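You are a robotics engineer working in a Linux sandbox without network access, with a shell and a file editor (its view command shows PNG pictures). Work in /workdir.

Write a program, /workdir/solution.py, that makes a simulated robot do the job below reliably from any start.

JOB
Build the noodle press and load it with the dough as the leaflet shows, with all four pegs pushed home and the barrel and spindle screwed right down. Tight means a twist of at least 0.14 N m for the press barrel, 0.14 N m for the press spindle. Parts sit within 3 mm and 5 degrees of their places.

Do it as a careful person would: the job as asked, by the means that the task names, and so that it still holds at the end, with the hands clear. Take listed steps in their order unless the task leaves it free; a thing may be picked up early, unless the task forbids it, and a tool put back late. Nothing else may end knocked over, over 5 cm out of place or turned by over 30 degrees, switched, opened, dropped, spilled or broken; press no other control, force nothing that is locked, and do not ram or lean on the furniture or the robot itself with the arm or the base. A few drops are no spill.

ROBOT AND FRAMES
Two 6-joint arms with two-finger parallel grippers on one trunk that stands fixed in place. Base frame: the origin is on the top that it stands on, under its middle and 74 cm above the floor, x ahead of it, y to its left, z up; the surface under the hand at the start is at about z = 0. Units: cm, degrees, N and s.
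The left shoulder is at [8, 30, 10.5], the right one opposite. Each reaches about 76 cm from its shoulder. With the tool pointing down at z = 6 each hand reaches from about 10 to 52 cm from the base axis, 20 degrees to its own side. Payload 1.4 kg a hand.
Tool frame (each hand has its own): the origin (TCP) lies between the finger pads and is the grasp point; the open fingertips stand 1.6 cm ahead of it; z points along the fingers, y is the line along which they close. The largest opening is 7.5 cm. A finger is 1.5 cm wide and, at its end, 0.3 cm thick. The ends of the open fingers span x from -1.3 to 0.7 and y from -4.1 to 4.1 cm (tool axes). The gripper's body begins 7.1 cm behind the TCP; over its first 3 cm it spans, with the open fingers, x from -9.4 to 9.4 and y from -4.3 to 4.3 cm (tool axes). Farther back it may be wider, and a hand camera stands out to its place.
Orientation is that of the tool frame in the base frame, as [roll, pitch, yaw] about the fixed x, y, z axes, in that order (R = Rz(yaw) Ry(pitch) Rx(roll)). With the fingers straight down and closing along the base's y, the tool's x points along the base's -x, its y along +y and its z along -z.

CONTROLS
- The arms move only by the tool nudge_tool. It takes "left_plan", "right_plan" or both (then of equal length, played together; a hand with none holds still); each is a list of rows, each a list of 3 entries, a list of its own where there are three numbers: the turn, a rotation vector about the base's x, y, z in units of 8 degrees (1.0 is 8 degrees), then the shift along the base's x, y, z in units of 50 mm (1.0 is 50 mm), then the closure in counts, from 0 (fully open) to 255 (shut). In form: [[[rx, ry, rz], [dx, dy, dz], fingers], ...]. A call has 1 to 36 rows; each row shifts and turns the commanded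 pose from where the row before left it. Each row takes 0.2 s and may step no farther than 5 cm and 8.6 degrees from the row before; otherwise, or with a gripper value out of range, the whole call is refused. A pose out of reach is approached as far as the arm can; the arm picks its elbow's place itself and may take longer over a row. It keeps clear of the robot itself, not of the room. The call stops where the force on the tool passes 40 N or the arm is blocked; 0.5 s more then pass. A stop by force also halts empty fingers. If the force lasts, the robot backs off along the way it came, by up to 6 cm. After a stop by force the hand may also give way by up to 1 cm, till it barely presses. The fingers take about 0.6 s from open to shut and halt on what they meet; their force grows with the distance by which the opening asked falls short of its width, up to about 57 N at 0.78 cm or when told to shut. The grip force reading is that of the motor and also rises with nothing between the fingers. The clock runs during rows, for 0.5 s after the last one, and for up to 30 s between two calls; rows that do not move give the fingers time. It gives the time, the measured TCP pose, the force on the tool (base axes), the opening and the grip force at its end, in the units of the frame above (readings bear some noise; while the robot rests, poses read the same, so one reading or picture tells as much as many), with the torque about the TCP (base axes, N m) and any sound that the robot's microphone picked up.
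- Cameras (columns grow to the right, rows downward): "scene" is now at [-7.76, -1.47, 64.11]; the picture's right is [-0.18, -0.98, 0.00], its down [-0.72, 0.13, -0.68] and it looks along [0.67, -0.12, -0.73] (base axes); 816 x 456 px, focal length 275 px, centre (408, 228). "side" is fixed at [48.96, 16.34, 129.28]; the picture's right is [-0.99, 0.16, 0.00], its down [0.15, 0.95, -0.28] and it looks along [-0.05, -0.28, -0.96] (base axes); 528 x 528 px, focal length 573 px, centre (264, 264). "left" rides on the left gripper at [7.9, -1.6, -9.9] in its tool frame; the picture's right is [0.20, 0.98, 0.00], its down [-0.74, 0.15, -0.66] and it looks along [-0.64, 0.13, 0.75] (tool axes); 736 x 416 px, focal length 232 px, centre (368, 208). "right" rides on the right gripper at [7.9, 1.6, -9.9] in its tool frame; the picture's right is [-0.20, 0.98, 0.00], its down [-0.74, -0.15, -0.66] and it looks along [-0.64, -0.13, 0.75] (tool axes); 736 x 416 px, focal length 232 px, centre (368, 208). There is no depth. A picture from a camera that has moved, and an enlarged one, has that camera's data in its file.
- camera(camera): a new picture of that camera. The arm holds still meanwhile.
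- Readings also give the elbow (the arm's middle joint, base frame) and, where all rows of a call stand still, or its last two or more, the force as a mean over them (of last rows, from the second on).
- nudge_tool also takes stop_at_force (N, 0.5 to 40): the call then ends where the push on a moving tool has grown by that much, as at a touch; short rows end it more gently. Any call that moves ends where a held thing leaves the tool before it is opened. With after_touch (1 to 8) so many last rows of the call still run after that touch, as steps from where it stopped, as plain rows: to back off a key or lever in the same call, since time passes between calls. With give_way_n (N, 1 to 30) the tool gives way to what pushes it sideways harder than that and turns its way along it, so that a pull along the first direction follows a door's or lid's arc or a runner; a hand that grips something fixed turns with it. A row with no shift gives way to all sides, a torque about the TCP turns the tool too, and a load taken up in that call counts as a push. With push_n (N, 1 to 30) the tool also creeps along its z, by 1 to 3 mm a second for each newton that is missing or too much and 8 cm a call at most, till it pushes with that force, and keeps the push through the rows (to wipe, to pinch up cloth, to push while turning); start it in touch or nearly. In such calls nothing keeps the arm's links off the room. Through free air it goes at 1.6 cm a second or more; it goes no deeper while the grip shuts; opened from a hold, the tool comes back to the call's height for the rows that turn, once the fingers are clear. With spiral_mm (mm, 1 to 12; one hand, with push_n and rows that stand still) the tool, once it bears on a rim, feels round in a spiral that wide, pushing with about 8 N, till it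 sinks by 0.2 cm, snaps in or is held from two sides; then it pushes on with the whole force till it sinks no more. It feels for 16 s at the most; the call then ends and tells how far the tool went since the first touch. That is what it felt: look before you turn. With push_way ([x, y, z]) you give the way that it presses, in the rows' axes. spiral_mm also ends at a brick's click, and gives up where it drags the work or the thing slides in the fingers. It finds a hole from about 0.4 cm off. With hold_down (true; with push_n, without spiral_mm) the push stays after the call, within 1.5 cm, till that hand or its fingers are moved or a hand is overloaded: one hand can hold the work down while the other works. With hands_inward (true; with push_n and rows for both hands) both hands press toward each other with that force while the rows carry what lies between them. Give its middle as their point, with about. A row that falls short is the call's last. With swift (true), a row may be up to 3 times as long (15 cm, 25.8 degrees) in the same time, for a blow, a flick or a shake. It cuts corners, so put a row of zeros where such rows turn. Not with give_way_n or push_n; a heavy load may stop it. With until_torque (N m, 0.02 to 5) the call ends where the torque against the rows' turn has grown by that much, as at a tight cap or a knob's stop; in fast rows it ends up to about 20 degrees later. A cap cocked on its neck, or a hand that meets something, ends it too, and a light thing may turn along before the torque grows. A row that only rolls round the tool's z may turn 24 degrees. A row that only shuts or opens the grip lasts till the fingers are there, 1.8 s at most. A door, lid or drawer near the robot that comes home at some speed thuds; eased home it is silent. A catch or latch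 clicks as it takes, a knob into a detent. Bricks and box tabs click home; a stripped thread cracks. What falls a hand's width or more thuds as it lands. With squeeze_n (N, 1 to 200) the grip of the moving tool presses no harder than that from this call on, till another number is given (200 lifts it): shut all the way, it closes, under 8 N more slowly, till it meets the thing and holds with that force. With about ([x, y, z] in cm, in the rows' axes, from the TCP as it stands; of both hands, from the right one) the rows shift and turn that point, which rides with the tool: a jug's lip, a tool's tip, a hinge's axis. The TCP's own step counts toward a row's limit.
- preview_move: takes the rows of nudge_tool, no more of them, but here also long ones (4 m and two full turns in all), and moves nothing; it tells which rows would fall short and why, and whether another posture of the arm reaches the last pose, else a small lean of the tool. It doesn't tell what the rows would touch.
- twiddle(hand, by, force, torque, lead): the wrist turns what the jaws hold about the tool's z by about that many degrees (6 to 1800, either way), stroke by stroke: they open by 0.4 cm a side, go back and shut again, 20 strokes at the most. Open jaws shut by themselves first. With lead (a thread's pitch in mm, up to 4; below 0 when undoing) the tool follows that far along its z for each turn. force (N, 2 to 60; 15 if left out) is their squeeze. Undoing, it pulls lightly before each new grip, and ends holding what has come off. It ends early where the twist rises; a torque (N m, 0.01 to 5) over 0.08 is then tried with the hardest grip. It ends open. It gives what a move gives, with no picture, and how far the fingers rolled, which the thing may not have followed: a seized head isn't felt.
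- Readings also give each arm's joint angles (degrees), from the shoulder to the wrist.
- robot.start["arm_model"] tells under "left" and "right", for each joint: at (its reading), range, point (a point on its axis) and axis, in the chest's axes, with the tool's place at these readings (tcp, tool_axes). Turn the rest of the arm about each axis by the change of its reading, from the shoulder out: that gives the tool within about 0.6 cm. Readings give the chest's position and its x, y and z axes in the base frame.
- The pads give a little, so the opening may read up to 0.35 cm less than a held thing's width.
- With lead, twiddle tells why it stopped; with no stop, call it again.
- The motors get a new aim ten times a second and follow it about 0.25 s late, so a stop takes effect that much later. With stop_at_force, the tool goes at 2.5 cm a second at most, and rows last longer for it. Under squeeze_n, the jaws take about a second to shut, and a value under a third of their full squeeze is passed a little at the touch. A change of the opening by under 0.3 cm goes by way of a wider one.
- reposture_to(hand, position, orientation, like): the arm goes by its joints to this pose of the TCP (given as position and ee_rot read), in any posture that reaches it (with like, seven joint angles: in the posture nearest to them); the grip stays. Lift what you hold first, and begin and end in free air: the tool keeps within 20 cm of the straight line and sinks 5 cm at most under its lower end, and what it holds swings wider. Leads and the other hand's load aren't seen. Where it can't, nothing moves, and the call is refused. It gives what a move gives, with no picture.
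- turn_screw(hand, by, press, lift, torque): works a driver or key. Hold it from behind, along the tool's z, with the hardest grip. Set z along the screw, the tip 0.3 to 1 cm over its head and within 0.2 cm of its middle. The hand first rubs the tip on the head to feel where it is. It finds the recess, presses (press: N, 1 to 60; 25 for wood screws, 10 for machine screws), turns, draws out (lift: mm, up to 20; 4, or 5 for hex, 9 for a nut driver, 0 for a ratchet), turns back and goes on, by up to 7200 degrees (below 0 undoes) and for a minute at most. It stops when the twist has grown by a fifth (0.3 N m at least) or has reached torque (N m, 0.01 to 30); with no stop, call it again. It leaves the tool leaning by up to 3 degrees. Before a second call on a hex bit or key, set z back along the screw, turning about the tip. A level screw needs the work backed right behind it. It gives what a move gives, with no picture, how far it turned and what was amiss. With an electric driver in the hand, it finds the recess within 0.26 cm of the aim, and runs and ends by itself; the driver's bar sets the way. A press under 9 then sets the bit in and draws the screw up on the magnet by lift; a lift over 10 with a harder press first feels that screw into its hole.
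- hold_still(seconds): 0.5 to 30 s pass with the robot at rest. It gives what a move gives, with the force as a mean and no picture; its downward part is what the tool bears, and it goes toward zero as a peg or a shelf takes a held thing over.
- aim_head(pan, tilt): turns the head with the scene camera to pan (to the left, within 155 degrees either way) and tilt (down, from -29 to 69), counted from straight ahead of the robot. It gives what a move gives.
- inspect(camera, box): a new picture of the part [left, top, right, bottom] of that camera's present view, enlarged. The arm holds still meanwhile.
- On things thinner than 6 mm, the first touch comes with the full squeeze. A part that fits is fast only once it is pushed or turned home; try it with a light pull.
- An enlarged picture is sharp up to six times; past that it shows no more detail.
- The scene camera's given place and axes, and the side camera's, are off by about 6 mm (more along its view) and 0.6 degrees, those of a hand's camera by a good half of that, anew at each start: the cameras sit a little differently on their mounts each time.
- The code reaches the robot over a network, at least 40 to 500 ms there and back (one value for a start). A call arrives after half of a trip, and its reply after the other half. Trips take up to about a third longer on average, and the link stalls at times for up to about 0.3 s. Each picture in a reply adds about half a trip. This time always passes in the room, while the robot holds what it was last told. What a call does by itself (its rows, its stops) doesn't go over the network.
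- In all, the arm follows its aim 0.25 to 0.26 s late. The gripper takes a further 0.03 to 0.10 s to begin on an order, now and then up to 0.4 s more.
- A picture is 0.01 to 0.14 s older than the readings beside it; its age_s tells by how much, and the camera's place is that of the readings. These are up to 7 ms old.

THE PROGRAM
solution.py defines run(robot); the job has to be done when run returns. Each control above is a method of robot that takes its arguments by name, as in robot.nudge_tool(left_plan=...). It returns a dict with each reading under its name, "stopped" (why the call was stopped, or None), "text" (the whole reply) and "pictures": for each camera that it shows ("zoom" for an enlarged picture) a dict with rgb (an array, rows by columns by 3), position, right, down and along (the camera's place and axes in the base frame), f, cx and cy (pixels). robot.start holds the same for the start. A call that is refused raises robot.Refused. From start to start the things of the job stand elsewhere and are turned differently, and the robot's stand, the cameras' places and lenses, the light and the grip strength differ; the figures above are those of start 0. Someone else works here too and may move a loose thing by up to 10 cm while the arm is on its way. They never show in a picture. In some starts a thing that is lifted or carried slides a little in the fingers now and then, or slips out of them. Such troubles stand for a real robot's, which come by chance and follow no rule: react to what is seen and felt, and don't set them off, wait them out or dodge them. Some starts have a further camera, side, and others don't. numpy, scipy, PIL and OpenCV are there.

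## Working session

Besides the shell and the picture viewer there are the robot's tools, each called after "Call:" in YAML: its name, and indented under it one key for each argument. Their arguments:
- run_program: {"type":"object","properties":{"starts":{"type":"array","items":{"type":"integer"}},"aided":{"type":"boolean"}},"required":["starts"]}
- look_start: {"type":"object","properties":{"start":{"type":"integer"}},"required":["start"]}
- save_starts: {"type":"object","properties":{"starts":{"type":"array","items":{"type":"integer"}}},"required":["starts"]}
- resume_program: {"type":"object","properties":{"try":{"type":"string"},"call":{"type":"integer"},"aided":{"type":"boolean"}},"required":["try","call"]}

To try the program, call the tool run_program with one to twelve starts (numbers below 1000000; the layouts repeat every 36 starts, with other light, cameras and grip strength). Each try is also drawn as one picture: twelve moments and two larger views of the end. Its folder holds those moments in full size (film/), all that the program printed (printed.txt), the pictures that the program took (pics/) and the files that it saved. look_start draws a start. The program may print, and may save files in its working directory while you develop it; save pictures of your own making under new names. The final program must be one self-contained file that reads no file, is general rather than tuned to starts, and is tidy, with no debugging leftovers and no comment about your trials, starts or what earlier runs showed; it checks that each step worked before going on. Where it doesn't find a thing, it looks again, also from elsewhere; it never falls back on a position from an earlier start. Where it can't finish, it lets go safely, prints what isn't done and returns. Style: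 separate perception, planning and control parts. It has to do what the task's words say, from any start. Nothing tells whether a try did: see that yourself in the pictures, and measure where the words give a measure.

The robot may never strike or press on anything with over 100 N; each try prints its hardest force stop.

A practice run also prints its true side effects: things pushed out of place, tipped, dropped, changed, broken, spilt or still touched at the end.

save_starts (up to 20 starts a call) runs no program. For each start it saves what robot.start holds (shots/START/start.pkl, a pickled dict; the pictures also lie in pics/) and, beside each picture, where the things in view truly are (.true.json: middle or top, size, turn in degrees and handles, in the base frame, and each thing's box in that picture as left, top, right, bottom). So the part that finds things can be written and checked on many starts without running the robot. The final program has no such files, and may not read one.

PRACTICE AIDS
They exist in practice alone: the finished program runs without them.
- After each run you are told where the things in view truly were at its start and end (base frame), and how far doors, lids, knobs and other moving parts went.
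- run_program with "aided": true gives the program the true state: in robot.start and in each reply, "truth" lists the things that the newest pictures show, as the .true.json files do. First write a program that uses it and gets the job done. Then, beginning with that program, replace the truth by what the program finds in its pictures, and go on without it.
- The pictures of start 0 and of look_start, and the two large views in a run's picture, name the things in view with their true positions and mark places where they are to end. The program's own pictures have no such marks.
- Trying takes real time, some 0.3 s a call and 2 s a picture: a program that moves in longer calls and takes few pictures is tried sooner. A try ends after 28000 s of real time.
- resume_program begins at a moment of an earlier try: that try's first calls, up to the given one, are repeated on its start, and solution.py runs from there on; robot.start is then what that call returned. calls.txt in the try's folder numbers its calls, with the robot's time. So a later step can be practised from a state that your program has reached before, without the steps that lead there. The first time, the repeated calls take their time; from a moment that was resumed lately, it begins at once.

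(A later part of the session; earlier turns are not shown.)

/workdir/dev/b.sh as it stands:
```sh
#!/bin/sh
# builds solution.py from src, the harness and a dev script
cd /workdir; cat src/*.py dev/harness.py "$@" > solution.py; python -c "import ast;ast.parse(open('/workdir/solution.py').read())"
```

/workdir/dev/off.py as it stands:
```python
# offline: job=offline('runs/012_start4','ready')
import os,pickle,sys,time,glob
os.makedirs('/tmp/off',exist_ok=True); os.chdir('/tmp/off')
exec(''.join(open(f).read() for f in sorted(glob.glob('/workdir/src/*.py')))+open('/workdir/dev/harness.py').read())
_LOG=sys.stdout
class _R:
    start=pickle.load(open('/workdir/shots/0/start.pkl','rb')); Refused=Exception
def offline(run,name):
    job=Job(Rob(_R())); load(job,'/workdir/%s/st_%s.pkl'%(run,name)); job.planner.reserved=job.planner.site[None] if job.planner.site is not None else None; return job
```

```bash
cd /workdir && cat src/80_job.py
```

```text
# ======================================================================
# Control: building the press
# ======================================================================

class Fitting:
    """A held part on its way into a seat; distances count from the seat, along the entry."""

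    def __init__(self, arm, press, seat, hold):
        self.arm, self.press, self.seat, self.part = arm, press, seat, arm.held
        self.place = shift(-seat.offset(seat.drop)) @ inverse(press.T) @ hold.part
        self.back = inverse(hold.tool) @ hold.back
        self.standoff = seat.travel + STANDOFF

    @property
    def entry(self):
        return self.press.T[:3, :3] @ self.seat.entry

    def part_at(self, distance):
        return self.press.T @ shift(self.seat.offset(distance)) @ self.place

    def tool_at(self, distance):
        return self.part_at(distance) @ inverse(self.part.T)

    def distance(self):
        return ((self.arm.tool @ self.part.T)[:3, 3] - self.part_at(0)[:3, 3]) @ self.entry

    def nose(self, distance):
        """The corners of the part's leading end."""
        corners = self.part.shape.vertices()
        depth = corners @ self.place[:3, :3].T @ self.seat.entry
        return apply(self.part_at(distance), corners[depth < depth.min() + 2.9])

    def focus(self):
        """Points round the spot where part and press meet."""
        return np.r_[self.nose(self.standoff), self.nose(self.standoff - 3)]


class Screwing:
    """A threaded part on the press and the hand that turns it; headings count in the base's frame."""

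    def __init__(self, world, seat, turning):
        self.world, self.seat, self.arm, self.grip = world, seat, turning.arm, turning.grip
        self.first, self.last = turning.heading, turning.heading - turning.span
        self.middle = turning.heading - turning.span / 2
        self.opening = opening_for(self.grip.width, 0.6)

    @property
    def place(self):
        return self.world.seated[self.seat]

    def height(self):
        return self.place[2, 3] - self.seat.pose[2, 3]

    def tool_at(self, heading):
        return self.world.one(BASE).T @ shift(self.place[:3, 3]) @ rot_z(heading) @ self.grip.pose

    def heading(self):
        fingers = (inverse(self.world.one(BASE).T) @ self.arm.tool)[:3, 2]
        return self.middle + wrap(azimuth(fingers) - self.middle)

    def arc_to(self, heading):
        return self.tool_at(np.linspace(self.heading(), heading, 12)[1:])

    def start(self):
        """The heading at which the next stroke begins, and how wide the part is between the fingers there."""
        if self.seat.kind is not SPINDLE:
            return self.first, self.grip.width
        bar = yaw_of(self.place)
        knob = self.first - max(0.0, (self.first - bar + 12) % 180 - 24)
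        ends = self.first - max(0.0, (self.first - bar + 96) % 180 - 6)
        return max((knob, 3.0), (ends, self.grip.width))

    def note_turn(self, degrees):
        sunk = min(PITCH * degrees / 360, max(self.height(), 0))
        self.world.set_seat(self.seat, shift(-sunk * UP) @ self.place @ rot_z(-degrees))


class Builder(Hands):
    """The skills that put the parts together."""
    SNUG, TIGHT = 0.18, 0.2      # N m: where a stroke stops, and what counts as tight for all the reading's error
    PEG_HOME = 3.25              # a peg's head and its post together are no wider than this

    @property
    def press(self):
        return self.world.one(BASE)

    def carry_base(self, move):
        """Carries the base level and just over the table, since its ring gives little to hold."""
        arm, base, way = move.arm, move.part, move.put
        start = base.T
        self.pick(arm, base, move.take)
        tools = way @ inverse(start) @ move.take.part @ inverse(base.T)
        arm.trace(shift(HOVER * UP) @ tools, 0.25)
        arm.slide(shift(0.6 * UP) @ tools[-1], 0.15)
        arm.slide(shift(-0.1 * UP) @ tools[-1], 0.1, False)
        self.release(arm, shift(BACK_OFF * UP) @ tools[-1], FINGER_GAP)
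        base.T = way[-1]
        self.world.things.append(base)
        if not self.eyes.look(arm, base):
            raise Mishap('the base is not where it was set down', base)

    def place_base(self):
        """Brings the base to the site, where both arms reach round it."""
        if not self.press:
            raise Mishap('the base is not found')
        for _ in range(12):
            way = self.planner.way_for_base()
            move, turn = distance_between(way[0], way[-1])
            arrived = move < 1.5 and turn < 6
            obstacles = self.planner.in_the_way(way[:1] if arrived else way)
            if obstacles:
                self.make(self.planner.move_off_site(obstacles[0]))
            elif arrived:
                self.planner.site, self.planner.reserved = self.press.T, self.press.T[None]
                return
            else:
                self.carry_base(self.planner.move_along(way))
        raise Mishap('the base does not get to its site')

    def take_for(self, seat):
        """Takes a part so that it can go into this seat; gives the arm that holds it."""
        for _ in range(6):
            try:
                move = self.planner.move_to_seat(seat)
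            except Stuck:
                for part in self.world.all(seat.kind):
                    self.examine(part)
                move = self.planner.move_to_seat(seat)
            self.make(move)
            if move.arm.held:
                return move.arm
        raise Mishap('the %s was not got into the hand' % seat.name)

    def line_up(self, fitting):
        """Looks and corrects till the part waits right before its seat; fails if it has slid in the fingers."""
        arm, seat, grip = fitting.arm, fitting.seat, fitting.arm.grip
        for again in range(4):
            before = self.press.centre
            if not (self.eyes.look_from_head(arm, fitting.focus()) if arm.grip.blind
                    else self.eyes.look(arm, self.press, fitting.focus())):
                raise Mishap('the %s and its place are not both in sight' % seat.name)
            if again and length(self.press.centre - before) > 0.7:
                raise Mishap('the press shifts as the %s comes near' % seat.name)
            if arm.grip is not grip:
                return False
            if arm.off(fitting.tool_at(fitting.distance())) < 0.35:
                break
            arm.settle(fitting.tool_at(fitting.standoff), 0.25)
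        arm.settle(fitting.tool_at(seat.travel + 0.45), 0.11, 4)
        return True

    def wiggle(self, fitting, distance):
        """Circles and rocks the part a little while it is pushed toward a distance."""
        across, nose = unit(np.cross(fitting.entry, self.press.T[:3, 1])), fitting.nose(distance)
        rock = min(3.0, 40 / length(np.ptp(nose, axis=0)))
        tools = []
        for angle in range(0, 721, 30):
            swell = np.sin(angle / 4 * RAD)
            aside, axis = apply(turned_about((0, 0, 0), fitting.entry, np.array([angle, -angle])), [across])[:, 0]
            tools.append(shift(0.6 * swell * aside) @ turned_about(nose.mean(0), axis, rock * min(2 * swell, 1)))
        fitting.arm.trace(np.array(tools) @ fitting.tool_at(distance), 0.15, False)

    def push_in(self, fitting):
        """Brings the part from the standoff to where it is let go; tells whether it got there."""
        arm, seat = fitting.arm, fitting.seat
        step, beyond = (0.5, 0.0) if seat.kind is PEG else (3.0, 0.3)
        snug = 0.13 if seat.kind is DIE else seat.slack
        stops = [*np.arange(seat.travel - 1, seat.drop + 0.2 * step, -step), seat.drop - beyond]
        for stop in stops:
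            arm.slide(fitting.tool_at(stop), 0.12 if stop in (stops[0], stops[-1]) else 0.25, False)
            if fitting.distance() > max(stop + 0.35, seat.drop + snug):
                self.wiggle(fitting, max(stop - 0.3, fitting.distance() - 1.0))
                arm.slide(fitting.tool_at(stop), 0.12, False)
            if fitting.distance() > max(stop + 0.35, seat.drop + seat.slack):
                return False
        lag = fitting.distance() - seat.drop
        if seat.kind is PEG and lag > 0.12:
            arm.slide(fitting.tool_at(seat.drop - lag), 0.12, False)
        return True

    def lower_dough(self, fitting):
        """Lowers the dough into the barrel's mouth; tells whether it hangs straight there, or has slid on in."""
        arm, grip, drop = fitting.arm, fitting.arm.grip, fitting.seat.drop
        try:
            arm.slide(fitting.tool_at(drop), 0.12, False)
        except Mishap as stop:
            if LOST not in str(stop):
                raise
            return True
        return self.eyes.look(arm, None, fitting.nose(drop)) and arm.grip is grip and fitting.distance() < drop + 0.6

    @staticmethod
    def draw_back(fitting):
        """Takes a blocked part back to the standoff; tells whether it came. One that sticks is left where it was."""
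        arm, blocked = fitting.arm, fitting.distance()
        for distance in np.linspace(blocked, fitting.standoff, int((fitting.standoff - blocked) / 1.5) + 2)[1:]:
            arm.slide(fitting.tool_at(distance), 0.25, False)
            if fitting.distance() < distance - 0.7:
                arm.slide(fitting.tool_at(blocked), 0.15, False)
                return False
        return True

    def insert(self, arm, seat):
        """Brings the held part into its seat, and keeps hold of it."""
        grip = fitting = None
        for _ in range(4):
            if arm.grip is not grip:
                grip = arm.grip
                hold, = self.planner.at_seat(arm, seat, [grip])
                if np.isinf(hold.cost):
                    raise Mishap('the %s cannot be fitted as it is held' % seat.name)
                fitting = Fitting(arm, self.press, seat, hold)
                self.travel(arm, arm.model.solve(fitting.tool_at(fitting.standoff)))
            if self.line_up(fitting):
                entered = self.lower_dough(fitting) if seat.kind is DOUGH else self.push_in(fitting)
                if entered or not self.draw_back(fitting):
                    return fitting
        raise Mishap('the %s does not go in' % seat.name)

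    def let_go(self, fitting):
        arm, seat = fitting.arm, fitting.seat
        tool = fitting.tool_at(max(fitting.distance(), seat.drop))
        arm.slide(tool, 0.15, False)
        self.release(arm, tool @ fitting.back, 0.5)

    def start_thread(self, fitting):
        """Gives a threaded part its first turn, as far as the arm can go in this grip."""
        arm, tool = fitting.arm, fitting.tool_at(fitting.distance() - 0.2)
        tools = turned_about(fitting.part_at(0)[:3, 3], UP, -np.arange(0, 61, 5.0)) @ tool
        room = Room(arm.model, self.planner.bodies(arm), [(fitting.part.shape, fitting.part_at(fitting.seat.drop))])
        costs = sum(room.cost(tools[1:] @ end, opening_for(arm.grip.width, 0.5)) for end in (ORIGIN, fitting.back))
        count = np.isfinite(np.cumsum(costs)).sum()
        if count > 2:
            arm.trace(tools[:count - 1], 0.5, False)
            fitting.place = fitting.place @ rot_z(-5.0 * (count - 2))

    def push_home(self, seat):
        """Pinches a peg's head and its post together, so that no force is left over to shift the press."""
        arm, hold = self.planner.pinch_for(seat)
        tool, back, peg = (inverse(self.press.T) @ T for T in (hold.tool, hold.back, hold.part))
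        self.travel(arm, arm.model.solve(hold.back), OPEN)
        focus = apply(hold.part @ shift(np.outer((-2.5, 0), (1, 0, 0))), PEG.skin).reshape(-1, 3)
        if not self.eyes.look(arm, self.press, focus):
            raise Mishap('the %s is not in sight' % seat.name)
        tool, back = self.press.T @ tool, self.press.T @ back
        inward = -self.press.T[:3, :3] @ seat.entry
        arm.settle(moved(tool, 0.5 * step_between(tool, back)), 0.2, 2)
        arm.settle(tool, 0.15, 2)
        arm.slide(shift((0.6 + seat.distance(peg)) * inward) @ tool, 0.15, False)
        arm.shut(25)
        arm.shut(45)
        width = arm.opening
        arm.open(OPEN)
        arm.slide(tool, 0.3)
        arm.slide(back)
        if not self.PEG_HOME - 0.6 < width < self.PEG_HOME:
            raise Mishap('the %s is not home' % seat.name)
        self.world.set_seat(seat, seat.pose)

    def follow_thread(self, arm, seat):
        """Looks how far a threaded part has turned and sunk."""
        doubts = [spread((1, 1, 0.01), (0.15, 0.15, 0.2)), spread((2, 2, 0.01), (0.3, 0.3, 0.5))]
        T = self.eyes.look_at_seat(arm, seat, self.world.seated[seat], doubts)
        if T is None:
            raise Mishap('the %s is not seen on its thread' % seat.name)
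        self.world.set_seat(seat, level(T))

    def stroke(self, screwing, squeeze):
        """Turns the part till the hand's range ends or the part resists; gives the twist that it then bears."""
        arm, start = screwing.arm, screwing.heading()
        arm.shut(squeeze)
        try:
            arm.trace(screwing.arc_to(screwing.last), 0.8 if screwing.height() > 0.2 else 0.5, False,
                      until_torque=self.SNUG)
        except Mishap as stop:
            if 'torque' not in str(stop):
                raise
            arm.trace(screwing.arc_to(screwing.heading() - 5), 0.2, False)
        twist, turn = arm.torque[2], start - screwing.heading()
        arm.open(screwing.opening)
        screwing.note_turn(turn)
        return twist - arm.torque[2]

    def screw_down(self, seat):
        """Turns a part stroke by stroke till it is right down and tight."""
        screwing = Screwing(self.world, seat, self.planner.turning_for(seat))
        arm, firmness, tight = screwing.arm, 1.0, 0
        self.travel(arm, arm.model.solve(screwing.tool_at(screwing.middle) @ shift(0, 0, -BACK_OFF)), screwing.opening)
        self.follow_thread(arm, seat)
        arm.slide(screwing.tool_at(screwing.middle))
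        try:
            for count in range(45):
                arm.trace(screwing.arc_to(screwing.start()[0]), 0.9)
                if seat.kind is SPINDLE or count % 3 == 0 or tight:
                    self.follow_thread(arm, seat)
                heading, width = screwing.start()
                if abs(heading - screwing.heading()) > 4:
                    arm.trace(screwing.arc_to(heading), 0.9)
                if arm.off(screwing.tool_at(heading)) > 0.3:
                    arm.settle(screwing.tool_at(heading), 0.25, 2)
                twist = self.stroke(screwing, firmness * 80 / width)
                tight = tight + 1 if twist > self.TIGHT else 0
                if tight == 2:
                    break
                if not tight and twist > 0.1 and screwing.height() < 0.15:
                    firmness = min(1.25 * firmness, 2.0)
        finally:
            arm.open(screwing.opening)
            arm.trace(screwing.arc_to(screwing.middle), 0.9)
            arm.slide(arm.tool @ shift(0, 0, -BACK_OFF))
        self.follow_thread(arm, seat)
        if tight < 2 or screwing.height() > 0.25:
            raise Mishap('the %s is not right down and tight' % seat.name)

    def check_seat(self, arm, seat, place):
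        """Looks at a seat. A part that sits right there counts as fitted, one that sits wrong as loose."""
        if seat.kind is DOUGH:
            self.park(arm)
            found = place if self.eyes.dough_in_barrel() else None
        else:
            doubts = [spread(2, 0.2), spread(5, 0.6), spread(8, 1.0)]
            if seat.kind is POST:
                doubts = [spread((0.7, 0.7, 0.5), (0.1, 0.1, rise)) for rise in (0.2, 0.8)]
            found = self.eyes.look_at_seat(arm, seat, place, doubts)
        self.world.set_seat(seat, None)
        if found is not None and seat.holds(found):
            along = seat.distance(found) * (seat.kind is PEG or seat.kind in TURNING_GRIPS)
            turn = yaw_of(found) * (seat.kind is SPINDLE)
            self.world.set_seat(seat, shift(along * seat.entry) @ seat.pose @ rot_z(turn))
        elif found is not None:
            self.world.things.append(Thing(seat.kind, self.press.T @ found))

    def visit_seat(self, seat):
        """Checks a seat with an empty hand."""
        arm, hold = self.planner.view_of(seat)
        if seat.kind is not DOUGH:
            self.travel(arm, arm.model.solve(hold.back), opening_for(hold.grip.width))
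        expected = shift(seat.offset(seat.drop * (seat.kind is not DOUGH))) @ seat.pose
        self.check_seat(arm, seat, self.world.seated.get(seat, expected))

    def fit_part(self, seat):
        arm = self.take_for(seat)
        fitting = self.insert(arm, seat)
        if seat.kind in TURNING_GRIPS:
            self.start_thread(fitting)
        distance = {PEG: fitting.distance(), DOUGH: 0.0}.get(seat.kind, seat.drop)
        place = shift(distance * seat.entry) @ fitting.place
        self.let_go(fitting)
        self.world.set_seat(seat, place)
        self.check_seat(arm, seat, place)
        if seat not in self.world.seated:
            raise Mishap('the %s does not sit right' % seat.name)

    def do_step(self, seat):
        if seat not in self.world.seated:
            self.fit_part(seat)
        if seat.kind is PEG:
            self.push_home(seat)
        if seat.kind in TURNING_GRIPS:
            self.screw_down(seat)


class Job(Builder):
    """The leaflet's steps in their order."""
    TRIES = 9
    TROUBLES = Mishap, Stuck, np.linalg.LinAlgError

    def __init__(self, robot):
        super().__init__(robot)
        self.steps_left = list(LEAFLET_ORDER)

    def insist(self, step, seat=None):
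        """Does a step; after a mishap it takes stock and tries again."""
        self.planner.shunned, trouble = [], None
        for _ in range(self.TRIES):
            try:
                if trouble:
                    self.take_stock(seat, getattr(trouble, 'suspect', None))
                return step(seat) if seat else step()
            except self.TROUBLES as error:
                trouble = error
                self.report(error)
        raise Stuck(str(trouble))

    @staticmethod
    def report(trouble):
        print('Taking stock: %s.' % trouble)

    def take_stock(self, seat, suspect):
        """Gets both hands empty and out of the way, and looks where everything is."""
        self.clear_hands()
        if suspect in self.world.things:
            self.world.distrust(suspect)
        spots = self.eyes.review_table()
        if not self.press:
            self.search(*spots)
        if seat and self.press and (seat in self.world.seated or seat.kind in self.world.missing()):
            self.visit_seat(seat)
            if self.world.missing():
                self.clear_hands()
                spots = self.eyes.review_table()
        self.search(*spots)
        if not self.press:
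            raise Mishap('the base is not found')

    def survey_table(self):
        """Maps the table from the head; gives the spots on it, and which of them are hidden."""
        self.fold_arms()
        for pan, tilt in ((0, 55), (8, 48), (-8, 62)):
            self.robot.aim_head(pan=pan, tilt=tilt)
            spots = self.eyes.map_table()
            if len(self.world.trays()) == 2:
                return spots
        raise Stuck('the trays are not found')

    def get_ready(self):
        spots = self.survey_table()
        self.insist(self.calibrate_arms)
        self.insist(lambda: self.search(*spots))
        self.insist(self.planner.choose_site)

    def build(self):
        self.get_ready()
        self.insist(self.place_base)
        self.assemble()

    def assemble(self):
        while self.steps_left:
            self.insist(self.do_step, self.steps_left[0])
            del self.steps_left[0]
        self.secure_pegs()

    def secure_pegs(self):
        """Pushes the upper pegs home once more, since turning the spindle works them loose."""
        for seat in LEAFLET_ORDER:
            if seat.kind is PEG and seat.pose[2, 3] > BEAM_Z:
                try:
                    self.push_home(seat)
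                except self.TROUBLES as error:
                    self.report(error)

    def withdraw(self):
        """Sets down what is held and takes both hands away."""
        for _ in range(3):
            try:
                return self.clear_hands()
            except self.TROUBLES as error:
                self.report(error)
        print('The hands could not be taken clear.')
```

```bash
cd /workdir && export OMP_NUM_THREADS=1 && cat src/70_skills.py src/90_run.py && cat dev/r1.py dev/harness.py
```

```text
# ======================================================================
# Control: taking, carrying and setting down
# ======================================================================

class Hands:
    """The skills that move parts about the table."""

    def __init__(self, robot):
        self.robot, self.world = robot, World()
        self.arms = [Arm(robot, 'left'), Arm(robot, 'right')]
        self.eyes = Eyes(robot, self.world, self.arms)
        self.planner = Planner(self.world, self.arms)

    def fold_arms(self):
        """Draws both arms in and up, out of the scene camera's way, before anything is known of the table."""
        for arm in self.arms:
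            heading = arm.q[0]
            arm.set_opening(OPEN)
            for posture in ([heading, -18, 85, 80, 90, 0], np.r_[heading, FOLDED], Planner.PARK):
                arm.follow(np.array([posture]))

    def travel(self, arm, goal, opening=None):
        """Goes to a posture by a free way; the other arm makes room first."""
        for other in self.arms:
            if other is not arm:
                self.park(other)
        self.go(arm, goal, opening)

    def room(self, arm):
        other = self.other(arm)
        return Room(arm.model, self.world.bodies() + [(arm_shape(other.model, other.q), ORIGIN)])

    def go(self, arm, goal, opening=None):
        way = self.room(arm).route(arm.aim, goal, max(arm.opening, opening or 0), arm.load_points())
        if opening:
            arm.set_opening(opening)
        arm.follow(way[1:], 0.7 if arm.held else 1.0)

    def other(self, arm):
        return self.arms[1 - self.arms.index(arm)]

    @staticmethod
    def is_parked(arm):
        return np.abs(arm.aim - Planner.PARK).max() < 2

    def park(self, arm):
        if not self.is_parked(arm):
            self.go(arm, Planner.PARK)

    def calibrate(self, arm):
        """Lets the hand camera see the table from several postures, to learn the arm's errors."""
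        tray = self.world.one(FRAME_TRAY if arm.side == 'left' else FITTINGS_TRAY)
        base = self.world.one(BASE) or tray
        good = 0
        for target, variant in ((tray, 0), (tray, 1), (base, 2), (base, 1), (tray, 2), (base, 0), (tray, 3)):
            for posture in self.planner.viewpoints(arm, target.centre, variant)[:1]:
                self.travel(arm, posture, OPEN)
                if not arm.fingers_seen:
                    arm.fingers_seen = self.eyes.calibrate_fingers(arm)
                good += self.eyes.look(arm)
            if good == 4:
                return
        if good < 2:
            raise Stuck('the %s hand camera does not show the things on the table' % arm.side)

    def calibrate_arms(self):
        for arm in self.arms:
            self.calibrate(arm)

    def search(self, spots, blind):
        """Searches with the hands' cameras while parts are missing, first where the scene camera is blind."""
        worth = np.where(blind, 1.0, 0.06)
        options = self.world.missing() and [(arm, q, self.eyes.near_sight(arm, q, spots))
                                            for arm in self.arms for q in self.planner.lookouts(arm)]
        for _ in range(16):
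            if not self.world.missing() or not options:
                return
            gains = [worth @ shown * (0.7 if self.is_parked(arm) else 1.0) for arm, _, shown in options]
            arm, q, shown = options.pop(int(np.argmax(gains)))
            worth[shown] *= 0.15
            try:
                self.travel(arm, q, OPEN)
            except Stuck:
                continue
            self.eyes.search_near(arm)

    def examine(self, part):
        """Looks at a part from as near as a hand's camera safely gets."""
        corners = apply(part.T, part.shape.vertices())
        top = np.r_[part.centre[:2], corners[:, 2].max() + 0.5]
        options = [(length(arm.model.tool(q)[:3, 3] - top), arm, q) for arm in self.arms
                   for q in self.planner.lookouts(arm) if self.eyes.near_sight(arm, q, top[None])[0]]
        if options:
            _, arm, q = min(options, key=lambda option: option[0])
            self.travel(arm, q, OPEN)
            if not self.eyes.look(arm, part, corners):
                raise Mishap('the %s is not where it seemed to be' % part.kind.name, part)

    def clear_hands(self):
        """Gets both hands empty and out of the way."""
        for arm in self.arms:
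            if not self.is_parked(arm):
                self.planner.shunned.append(arm.tool)
                arm.slide(self.room(arm).way_out(arm.tool, arm.opening, arm.load_points()))
            if arm.held:
                self.put_down(arm, self.planner.spot_for(arm))
        for arm in self.arms:
            self.park(arm)

    def approach(self, arm, part, hold):
        """Brings the open hand before a part and looks at it; gives the hold as it is now."""
        opening = opening_for(hold.grip.width)
        self.travel(arm, arm.model.solve(hold.back), opening)
        for _ in range(3):
            before = part.T
            if not self.eyes.look(arm, part, apply(part.T, part.shape.vertices()) if part.kind.bulk < 12 else None):
                raise Mishap('the %s is not where it was' % part.kind.name, part)
            motion = part.T @ inverse(before)
            hold = hold._replace(tool=motion @ hold.tool, back=motion @ hold.back, part=motion @ hold.part)
            move, turn = distance_between(arm.tool, hold.back)
            if move > 1.5 or turn > 12 or tilt_of(motion) > 7:
                raise Mishap('the %s is not as it was' % part.kind.name)
            if move < 0.6 and turn < 4:
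                break
            arm.slide(hold.back)
        return hold

    def pick(self, arm, part, hold):
        kind, hold = part.kind, self.approach(arm, part, hold)
        way_in = step_between(hold.tool, hold.back)
        arm.settle(moved(hold.tool, way_in * 0.4), 0.15, 2)
        arm.slide(moved(hold.tool, way_in * 0.03), 0.2)
        if arm.off(hold.tool) > 0.25:
            arm.slide(moved(hold.tool, way_in * 0.03), 0.2)
        if kind is BASE:      # its ring is so low that the fingertips have to rest on the board
            arm.slide(shift(-0.4 * UP) @ hold.tool, 0.1, False)
        arm.shut(kind.squeeze, hold.grip.width - kind.give - 0.1 if kind.give else 0.0)
        if not -max(0.55, kind.give) < arm.opening - hold.grip.width < (0.14 if tilt_of(hold.part) < 4 else 0.35):
            gripped = arm.opening
            arm.open(opening_for(max(gripped, hold.grip.width)))
            arm.slide(hold.back)
            raise Mishap('the fingers shut to %.1f cm on the %s' % (gripped, kind.name), part if gripped < 0.4 else None)
        planned = inverse(hold.grip.pose)
        off = step_between(planned, inverse(arm.tool) @ hold.part) * [0, 1, 0, 1, 0, 1]
        self.world.things.remove(part)
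        part.T, arm.grip = moved(planned, off), hold.grip
        arm.carry(part)
        for offset in way_up(kind, hold.part, self.world.bodies()):
            arm.slide(shift(offset) @ hold.tool, 0.15 if kind is BASE else 0.3)

    def put_down(self, arm, T):
        """Sets the held part on the table at T."""
        part = arm.held
        for _ in range(3):
            grip = arm.grip
            hold, = self.planner.on_table(arm, part, T, [grip])
            if np.isinf(hold.cost):
                raise Mishap('the %s cannot be set down there' % part.kind.name)
            self.travel(arm, arm.model.solve(shift(lift_for(part.kind) * UP) @ hold.tool))
            self.eyes.look(arm)
            if arm.grip is grip:
                break
        tool = hold.part @ inverse(part.T)
        arm.settle(shift(0.8 * UP) @ tool, 0.3, 2)
        arm.slide(shift(-0.12 * UP) @ tool, 0.15, False)
        self.release(arm, tool @ inverse(hold.tool) @ hold.back, FINGER_GAP)
        part.T = hold.part
        if part.kind.falls_to(part.T)[1] < 5:
            part.T = shift(-self.world.height_of(part) * UP) @ part.T
            self.world.things.append(part)
        else:
            self.eyes.search_near(arm)

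    def release(self, arm, back, gap):
        """Lets the surface take the held part's weight, opens, and backs off."""
        arm.carry(None)
        arm.follow(arm.aim[None], 0.2, False)
        arm.open(opening_for(arm.grip.width, gap))
        arm.slide(back)

    def make(self, move):
        self.pick(move.arm, move.part, move.take)
        if move.put is not None:
            self.put_down(move.arm, move.put)


def run(robot):
    job = Job(robot)
    try:
        job.build()
        print('The press is built and loaded.')
    except Job.TROUBLES as trouble:
        print('Giving up: %s.' % trouble)
        print('Not done: %s.' % ', '.join(seat.name for seat in job.steps_left))
    job.withdraw()
Job.TRIES=9
def _id(seat): return LEAFLET_ORDER.index(seat)
wrapm(Builder,'fit_part',lambda s,r,dt,seat: dump(s,'s%02d'%_id(seat)))
for _n in ('push_home','screw_down'): wrapm(Builder,_n,lambda s,r,dt,seat: dump(s,'t%02d'%_id(seat)))
def run(robot):
    job=Job(Rob(robot))
    try:
        at=resume(job)
        if not at:
            job.get_ready(); dump(job,'ready'); at='ready'
        if at=='ready':
            job.insist(job.place_base); dump(job,'base')
        job.planner.reserved=job.planner.site[None]
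        done=len(job.world.seated)
        if at[0]=='s' and (LEAFLET_ORDER[done-1].kind is PEG or LEAFLET_ORDER[done-1].kind in TURNING_GRIPS): done-=1
        job.steps_left=LEAFLET_ORDER[done:]
        job.assemble(); job.withdraw(); log('DONE'); print('DONE')
    except Exception: log(_tb.format_exc()); print(_tb.format_exc()[-100:])


# ---- dev harness ----
import pickle as _pk, time as _tm, os as _os, traceback as _tb, builtins as _bi
np.set_printoptions(precision=2,suppress=True,linewidth=220)
cv2.setNumThreads(1)
_LOG=open('log.txt','w'); _T0=_tm.time(); _ST=dict(calls=0,time=0,last=None,pic=0)
def log(*a): _LOG.write('#%d t%.0f '%(_ST['calls'],_ST['time'])+' '.join(('%.2f'%x if isinstance(x,(float,np.floating)) else str(x)) for x in a)+'\n'); _LOG.flush()
def ps(T): return '(%.2f %.2f %.2f y%.1f t%.1f)'%(*T[:3,3],yaw_of(T),tilt_of(T))
def dv(A,B): s=step_between(A,B); return '[%.2f %.2f %.2f | %.1f %.1f %.1f]'%(*s[3:],*(s[:3]/RAD))
class Rob:
    def __init__(s,r): s.r=r; s.start=r.start; s.Refused=r.Refused; _ST['last']=r.start; _ST['time']=r.start['time']
    def __getattr__(s,n):
        def f(**k):
            out=getattr(s.r,n)(**k); _ST['calls']+=1
            if 'time' in out: _ST['time']=out['time']
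            if 'left_position' in out: _ST['last']=out
            if out.get('truth'): _ST['truth']=out['truth']
            if out.get('stopped'): log('STOPPED',out['stopped'])
            snd=[l for l in out.get('text','').split('\n') if 'sound' in l.lower() or 'hear' in l.lower()]
            snd+=[l for l in out.get('text','').split('\n') if l and not l.startswith(('left_','right_','time','chest','head','left joints allow','right joints allow','{'))]
            snd=[l for l in snd if not (out.get('stopped') and l.startswith(out['stopped'][:20]))]
            if snd and n=='nudge_tool': log('TEXT',snd)
            return out
        return f
def wrapm(cls,name,after=None,before=None):
    f=getattr(cls,name)
    def g(self,*a,**k):
        if before: before(self,*a,**k)
        t=_tm.process_time(); r=f(self,*a,**k)
        if after: after(self,r,_tm.process_time()-t,*a,**k)
        return r
    setattr(cls,name,g)
def _fl(self,r,dt,postures,pace=1.0,free=True,**k):
    L=_ST['last']; log('   mv',self.side[0],'free' if free else 'CONT',ps(self.tool),'miss',dv(self.model.tool(self.aim),self.tool),'F',L[self.side+'_wrist_force'],'M',L[self.side+'_wrist_torque'],'op %.2f'%self.opening,k or '')
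wrapm(Arm,'follow',_fl)
wrapm(Arm,'shut',lambda s,r,dt,*a: log('   shut',s.side,a,s.opening,_ST['last'][s.side+'_finger_force']))
_FITS=[]; _fit0=fit
def fit(sights,*a,**k):
    r=_fit0(sights,*a,**k); _FITS.extend(s for s in sights if s.view.size[0]<1000); del _FITS[:-120]; return r
def overlay(name,views):
    ims=[]
    for v in views:
        im=v.rgb.copy(); last={}
        for s in _FITS:
            if s.view.rgb is v.rgb and hasattr(s,'points'): last[(id(s.shape),)+tuple(np.round(s.pose.T[:2,3]/3))]=s
        for s in last.values():
            if len(s.points):
                for p,w in zip(s.view.project(apply(s.pose.T,s.points)),s.support): cv2.circle(im,(int(p[0]*16),int(p[1]*16)),8,(0,255,0) if w>.5 else (255,0,255),-1,cv2.LINE_AA,4)
        ims.append(im)
    cv2.imwrite(name+'.jpg',np.concatenate(ims,1)[...,::-1],[cv2.IMWRITE_JPEG_QUALITY,92])
def _lb(self,arm,thing=None,*a,**k): _ST['b']=(arm.tool,thing.T if thing else None,arm.held.T if arm.held else None); _ST['q']=[]
def _la(self,r,dt,arm,thing=None,*a,**k):
    b=_ST['b']; n='k%04d'%_ST['calls']
    log('  LOOK',n,arm.side,r,'q',' '.join(_ST['q']),'tool',dv(b[0],arm.tool),(thing.kind.name+dv(b[1],thing.T)) if thing else '',('held '+dv(b[2],arm.held.T)) if arm.held and b[2] is not None else '','cpu %.1f'%dt)
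    overlay(n,self.views)
wrapm(Eyes,'look',_la,_lb)
wrapm(Eyes,'look_from_head',lambda s,r,dt,arm,f:(_ST['q'].append('HEAD %s'%[round(x.quality(),2) for x in _FITS[-2:]]),_la(s,r,dt,arm)),lambda s,arm,f:_lb(s,arm))
for _n in ('measure_held','place_camera','measure'):
    wrapm(Eyes,_n,(lambda n: lambda s,r,dt,*a,**k: _ST.setdefault('q',[]).append('%s=%.2f'%(n[-4:],r[0] if isinstance(r,tuple) else r)))(_n))
wrapm(Eyes,'identify',lambda s,r,dt,t,v,q: log('  IDENTIFY',t.kind.name,q,'->',r,ps(t.T),'cpu %.1f'%dt))
wrapm(Eyes,'calibrate_fingers',lambda s,r,dt,arm: log('  fingers',arm.side,r,dv(ArmModel(arm.side).mount,arm.model.mount)))
wrapm(Finder,'find',lambda s,r,dt,*a,**k: log('  FOUND',[(t.kind.name,ps(t.T)) for t in r] if len(r)<6 else len(r),'cpu %.1f'%dt))
def _mv(s,m,dt,*a): m.arm and log(' PLAN',m.arm.side,m.part.kind.name,ps(m.part.T),'cost %.1f'%m.cost,'grip',([g.pose is m.take.grip.pose for g in m.part.kind.grips+m.part.kind.spare]+[True]).index(True),'w%.1f'%m.take.grip.width,'tool tilt %.0f head %.0f'%(180-tilt_of(m.take.tool),azimuth(-m.take.tool[:3,0]+m.take.tool[:3,2])),'put',ps(m.put) if m.put is not None else None,'cpu %.1f'%dt)
wrapm(Planner,'next_move',_mv); wrapm(Planner,'move_off_site',_mv)
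wrapm(Planner,'choose_site',lambda s,r,dt: log(' SITE',ps(s.site),'cpu %.1f'%dt))
wrapm(Room,'route',lambda s,r,dt,*a,**k: log('   route',len(r),'cpu %.1f'%dt) if len(r)>2 else None)
_KINDS={k.name:k for k in list(KIT)+[FRAME_TRAY,FITTINGS_TRAY]}
def dump(job,name):
    th=lambda t:(t.kind.name,t.T)
    d=dict(things=[th(t) for t in job.world.things],site=job.planner.site,scene=job.eyes.scene.T if job.eyes.scene else None,calls=_ST['calls'],seated=[(s.name,T) for s,T in job.world.seated.items()],left=len(job.steps_left),
      arms=[dict({k:v for k,v in vars(a).items() if isinstance(v,(np.ndarray,int,float,bool))},model={k:v for k,v in vars(a.model).items() if k!='linkage'},held=th(a.held) if a.held else None,grip=tuple(a.grip) if a.grip else None) for a in job.arms])
    _pk.dump({n:(v.rgb.shape,v.f,v.centre) for n,v in job.eyes.lenses.items()},open('lenses.pkl','wb'))
    _pk.dump(d,open('st_%s.pkl'%name,'wb')); log('STATE',name,'real %.0f'%(_tm.time()-_T0),'rss',__import__('resource').getrusage(0).ru_maxrss//1024)
def load(job,path):
    d=_pk.load(open(path,'rb')); mk=lambda t:Thing(_KINDS[t[0]],t[1])
    job.world.things[:]=[mk(t) for t in d['things']]; job.planner.site=d['site']; job.eyes.scene=Estimate(d['scene']); _ST['calls']=d['calls']
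    job.steps_left=LEAFLET_ORDER[14-d.get('left',14-len(d['seated'])):]
    for n,T in d['seated']: job.world.set_seat([s for s in LEAFLET_ORDER if s.name==n][0],T)
    S0=_pk.load(open(_os.path.dirname(path)+'/lenses.pkl','rb')) if _os.path.exists(_os.path.dirname(path)+'/lenses.pkl') else {}
    for n,(sh,f,c) in S0.items(): job.eyes.lenses[n]=View(dict(rgb=np.zeros(sh,np.uint8),f=f,cx=c[0]+.5,cy=c[1]+.5),job.eyes.scene)
    for a,x in zip(job.arms,d['arms']):
        vars(a.model).update(x.pop('model')); h=x.pop('held'); g=x.pop('grip'); vars(a).update(x); a.held=mk(h) if h else None; a.grip=Grip(*g) if g else None; pass
def resume(job):
    "finds the saved state whose arm postures are those of robot.start"
    import glob
    if job.robot.start['time']<1: return None
    start=_os.getcwd().split('_start')[-1].split('_')[0]; best=[]
    for f in glob.glob('/workdir/runs/*_start%s*/st_*.pkl'%start):
        d=_pk.load(open(f,'rb')); best.append((round(sum(np.abs(a.q-x['q']).max() for a,x in zip(job.arms,d['arms'])),1),f))
    e,f=min(best); load(job,f); log('RESUMED',f,e); return f.split('st_')[-1][:-4]
Job.report=staticmethod(lambda e: log('MISHAP',type(e).__name__,e,' < '.join(f.name for f in _tb.extract_tb(e.__traceback__)[::-1] if f.name!='g')))
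wrapm(Finder,'review',lambda s,r,dt: log('  REVIEW missing',[k.name for k in s.world.missing()],'cpu %.1f'%dt) or cv2.imwrite('v%04d.jpg'%_ST['calls'],s.view.rgb[...,::-1]))
wrapm(Arm,'shake_loose',lambda s,r,dt: log('   mv shake',dv(s.model.tool(s.aim),s.tool),'off %.2f'%s.off(s.model.tool(s.aim))))
def _se(s,r,dt,arm,seat,place,*a): n='k%04d'%_ST['calls']; log('  CHECK',n,seat.name,'q',' '.join(_ST.get('q',[])[-3:]),*((dv(place,r),ps(r),seat.holds(r)) if r is not None else ('NONE',))); overlay(n,s.views)
wrapm(Eyes,'look_at_seat',_se)
wrapm(Eyes,'dough_in_barrel',lambda s,r,dt: (log('  CHECK k%04d dough'%_ST['calls'],r),overlay('k%04d'%_ST['calls'],s.views)))
wrapm(Eyes,'hand_views',lambda s,r,dt,*a: setattr(s,'views',r))
wrapm(Eyes,'head_view',lambda s,r,dt,*a: setattr(s,'views',[r]))
wrapm(Builder,'stroke',lambda s,r,dt,sc,sq: log('STROKE',sc.seat.name,'sq',sq,'h',sc.height(),'head',sc.heading()-sc.last,'twist',r,ps(s.press.T)))
wrapm(Builder,'push_in',lambda s,r,dt,f: log(' PUSHED',f.seat.name,r,'dist',f.distance()))
wrapm(Builder,'lower_dough',lambda s,r,dt,f: log(' PUSHED',f.seat.name,r,'dist',f.distance()))
wrapm(Builder,'wiggle',lambda s,r,dt,f,d: log(' WIGGLE',f.seat.name,d,'dist',f.distance()))
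wrapm(Planner,'move_along',lambda s,m,dt,way: log(' PLAN base',m.arm.side,'cost',m.cost,len(m.put),'of',len(way),'tilt %.0f'%(180-tilt_of(m.take.tool)),ps(way[0]),ps(way[-1]),'cpu %.1f'%dt))
wrapm(Finder,'looks_like',lambda s,r,dt,t,si: _ST.setdefault('q',[]).append('col=%.2f'%r) if si.shape is None else None)
```

```bash
cd /workdir && export OMP_NUM_THREADS=1 && dev/b.sh dev/r1.py && cat dev/dry.py && time python dev/dry.py 0 2>&1 | tail -30; ls runs/048_start17
```

```text
exec(open('/workdir/dev/off.py').read())
import json
NAMES={'press base':BASE,'press post':POST,'steel bowl':BOWL,'press bed':BED,'noodle die':DIE,'rice dough':DOUGH,'press plunger':PLUNGER,'press beam':BEAM,'press peg':PEG,'press barrel':BARREL,'press spindle':SPINDLE,'fittings tray':FITTINGS_TRAY,'frame tray':FRAME_TRAY}
def truth_world(s):
    seen={}
    for f in glob.glob('/workdir/shots/%d/pics/*.true.json'%s):
        for t in json.load(open(f))['things']:
            if t['name'] in NAMES: seen[(t['name'],tuple(t['centre']))]=t
    out=[]
    for t in seen.values():
        k=NAMES[t['name']]; T=shift(t['centre'])@rot_z(t['yaw'])@shift(-k.shape.middle())
        if k not in KIT: T[2,3]=0
        out.append(Thing(k,T))
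    return out
def fresh(s):
    job=Job(Rob(_R())); job.world.things[:]=truth_world(s)
    for a in job.arms: a.q=a.aim=Planner.PARK.copy()
    return job
def dry(s):
    global _LOG
    _LOG=open('/dev/null','w')
    job=fresh(s); P=job.planner; W=job.world; out=[]; t=time.process_time()
    miss=dict(W.missing())
    try:
        P.choose_site(); out.append(ps(P.site)[:-6]+' cpu%.0f'%(time.process_time()-t))
        for _ in range(12):
            way=P.way_for_base(); mv,tn=distance_between(way[0],way[-1]); arrived=mv<1.5 and tn<6
            ob=P.in_the_way(way[:1] if arrived else way)
            if ob: m=P.move_off_site(ob[0]); ob[0].T=m.put; out.append('off:'+ob[0].kind.name)
            elif arrived: break
            else: m=P.move_along(way); W.one(BASE).T=m.put[-1]; out.append('base%s%.0f'%(m.arm.side[0],m.cost))
        P.site=W.one(BASE).T; P.reserved=P.site[None]
        for seat in LEAFLET_ORDER:
            txt=seat.kind.name[:4]
            if W.all(seat.kind):
                for _ in range(4):
                    m=P.move_to_seat(seat); txt+=m.arm.side[0].upper()+'%.0f'%m.cost
                    if m.put is None: W.things.remove(m.part); break
                    m.part.T=m.put
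            W.set_seat(seat,seat.pose)
            if seat.kind is PEG: a,h=P.pinch_for(seat); txt+='p%.0f'%total(h)
            if seat.kind in TURNING_GRIPS: u=P.turning_for(seat); txt+='t%.0f/%.0f'%(u.span,u.cost)
            out.append(txt)
    except Stuck as e: out.append('STUCK '+str(e))
    print(s,[k.name for k in miss] or '',' '.join(out),'cpu %.0f'%(time.process_time()-t),flush=True)
if __name__=='__main__':
    for s in sys.argv[1:]: dry(int(s))
0  (33.50 -9.00 0.00 y77.3 cpu12 baser3 postL1 postL1 bowlR1 bedR1 pegR5R3p1 pegR6L3p0 dieR1 barrR0t45/4 dougR1 plunR1 beamR4 pegR2p1 pegR5L1p0 spinR0t90/2 cpu 21
calls.txt
film
film.png
lenses.pkl
log.txt
p.pkl
pics
printed.txt
solution.py
st_x.pkl
real	0m21.737s
user	0m21.531s
sys	0m0.124s
```

```bash
cd /workdir && grep -n "STATE" runs/047_start17/log.txt | head -8; grep -n "STATE" runs/047_start24/log.txt | head -12; grep "MISHAP" runs/047_start24/log.txt | head
```

```text
30:#35 t74 STATE ready real 119 rss 357
50:#58 t130 STATE base real 172 rss 357
81:#87 t187 STATE s00 real 235 rss 357
30:#38 t68 STATE ready real 134 rss 358
46:#53 t120 STATE base real 177 rss 358
70:#74 t160 STATE s00 real 226 rss 358
98:#99 t210 STATE s01 real 290 rss 358
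118:#116 t245 STATE s02 real 337 rss 358
146:#141 t295 STATE s03 real 404 rss 358
#163 t336 MISHAP Mishap the first lower peg does not sit right fit_part < do_step < insist
#203 t404 MISHAP Mishap the first lower peg and its place are not both in sight line_up < insert < fit_part < do_step < insist
#299 t648 MISHAP Mishap the base is not found take_stock < insist
#385 t863 MISHAP Mishap the base is not found take_stock < insist
#471 t1063 MISHAP Mishap the base is not found take_stock < insist
#502 t1126 MISHAP Mishap the arm fell short of a pose send < follow < go < travel < search < take_stock < insist
#570 t1275 MISHAP Mishap the arm fell short of a pose send < follow < go < travel < search < take_stock < insist
#595 t1315 MISHAP Mishap the arm fell short of a pose send < follow < go < travel < search < take_stock < insist
#617 t1351 MISHAP Mishap the arm fell short of a pose send < follow < go < travel < search < take_stock < insist
```

Call:
resume_program:
  try: "047_start24"
  call: 141

```text
start 24: the program ran to its end; ended at 1455 s after 605 calls; force stops 0; side effects: none; picture: runs/049_start24/film.png
truly, at the start (base frame, cm): press base middle [32.9, -3.7, 1.6], turned 168.0 degrees; press post middle [50.4, 31.1, 13.3], turned -112.0 degrees; press post middle [47.1, 22.7, 13.3], turned -112.0 degrees; steel bowl middle [46.7, -32.0, 2.7], turned -90.0 degrees; press bed middle [39.9, 30.4, 1.8], turned -112.0 degrees; noodle die middle [23.8, -47.9, 1.3], turned -159.0 degrees; rice dough middle [41.6, -48.5, 1.9], turned -56.0 degrees; press plunger middle [56.3, -5.3, 2.4], turned 169.0 degrees; press beam middle [31.6, 33.7, 1.5], turned -112.0 degrees; press peg middle [28.7, -37.8, 1.4], turned -90.0 degrees;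 press peg middle [26.5, -58.9, 0.9], turned -168.0 degrees; press peg middle [23.7, -37.8, 1.4], turned -90.0 degrees; press peg middle [9.3, -44.1, 0.9], turned 150.0 degrees; press barrel middle [34.2, -42.6, 3.6], turned 177.0 degrees; press spindle middle [48.2, -45.0, 4.4], turned -90.0 degrees; frame tray middle [38.6, 31.0, 1.4], turned -112.0 degrees
truly, at the end (base frame, cm): press base middle [33.7, 0.1, 1.6], turned 99.0 degrees; press post middle [34.9, -7.8, 13.4], turned -81.0 degrees; press post middle [32.4, 8.0, 13.4], turned -81.0 degrees; steel bowl middle [33.6, 0.1, 5.0], turned 8.0 degrees; press bed middle [33.7, 0.1, 10.1], turned -81.0 degrees; noodle die middle [33.6, 0.1, 11.6], turned -34.0 degrees; rice dough middle [33.4, 0.3, 13.7], turned -47.0 degrees; press plunger middle [33.6, 0.1, 17.5], turned 168.0 degrees; press beam middle [33.7, 0.1, 22.4], turned 99.0 degrees; press peg middle [34.9, -7.9, 11.5], turned 99.0 degrees; press peg middle [34.9, -7.8, 24.3], turned 99.0 degrees; press peg middle [32.4, 8.1, 11.5], turned -81.0 degrees; press peg middle [32.4, 8.1, 24.3], turned -81.0 degrees; press barrel middle [33.7, 0.1, 13.7], turned 156.0 degrees; press spindle middle [33.7, 0.1, 24.2], turned 101.0 degrees; fittings tray middle [37.2, -37.5, 1.6], turned -90.0 degrees
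DONE
```

Call:
resume_program:
  try: "047_start17"
  call: 87

```text
start 17: the program ran to its end; ended at 1296 s after 463 calls; force stops 0; side effects: none; picture: runs/050_start17/film.png
truly, at the start (base frame, cm): press base middle [58.5, -12.7, 1.6], turned 15.0 degrees; press post middle [48.6, 27.6, 13.3], turned -72.0 degrees; press post middle [51.4, 19.0, 13.3], turned -72.0 degrees; steel bowl middle [22.7, -9.1, 2.2], turned -145.0 degrees; press bed middle [41.0, 20.4, 1.8], turned -72.0 degrees; noodle die middle [43.5, -43.2, 1.3], turned 116.0 degrees; rice dough middle [34.2, -58.2, 1.9], turned 151.0 degrees; press plunger middle [51.0, -50.9, 2.9], turned -85.0 degrees; press beam middle [32.4, 17.6, 1.5], turned -72.0 degrees; press peg middle [28.7, -47.8, 1.4], turned -90.0 degrees; press peg middle [39.5, -68.3, 0.9], turned 73.0 degrees; press peg middle [23.7, -47.8, 1.4], turned -90.0 degrees; press peg middle [14.5, -58.2, 0.9], turned -4.0 degrees; press barrel middle [34.0, -46.3, 3.6], turned -156.0 degrees; press spindle middle [43.4, -59.2, 2.1], turned 176.0 degrees; frame tray middle [39.6, 19.9, 1.4], turned -72.0 degrees
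truly, at the end (base frame, cm): press base middle [37.8, -10.5, 1.6], turned 77.0 degrees; press post middle [62.1, 32.3, 3.0], turned -70.0 degrees; press post middle [36.0, -18.3, 13.4], turned -103.0 degrees; steel bowl middle [22.7, -9.1, 2.2], turned -145.0 degrees; press bed middle [41.0, 20.4, 1.8], turned -72.0 degrees; noodle die middle [43.5, -43.2, 1.3], turned 116.0 degrees; rice dough middle [34.2, -58.2, 1.9], turned 151.0 degrees; press plunger middle [51.0, -50.9, 2.9], turned -85.0 degrees; press beam middle [32.4, 17.6, 1.5], turned -72.0 degrees; press peg middle [28.7, -47.8, 1.4], turned -90.0 degrees; press peg middle [39.5, -68.3, 0.9], turned 73.0 degrees; press peg middle [23.7, -47.8, 1.4], turned -90.0 degrees; press peg middle [14.5, -58.2, 0.9], turned -4.0 degrees; press barrel middle [34.0, -46.3, 3.6], turned -156.0 degrees; press spindle middle [43.4, -59.2, 2.1], turned 176.0 degrees; frame tray middle [39.6, 19.9, 1.4], turned -72.0 degrees
, line 3296, in insist
    raise Stuck(str(trouble))
<run_path>.Stuck: the second post is not found
```

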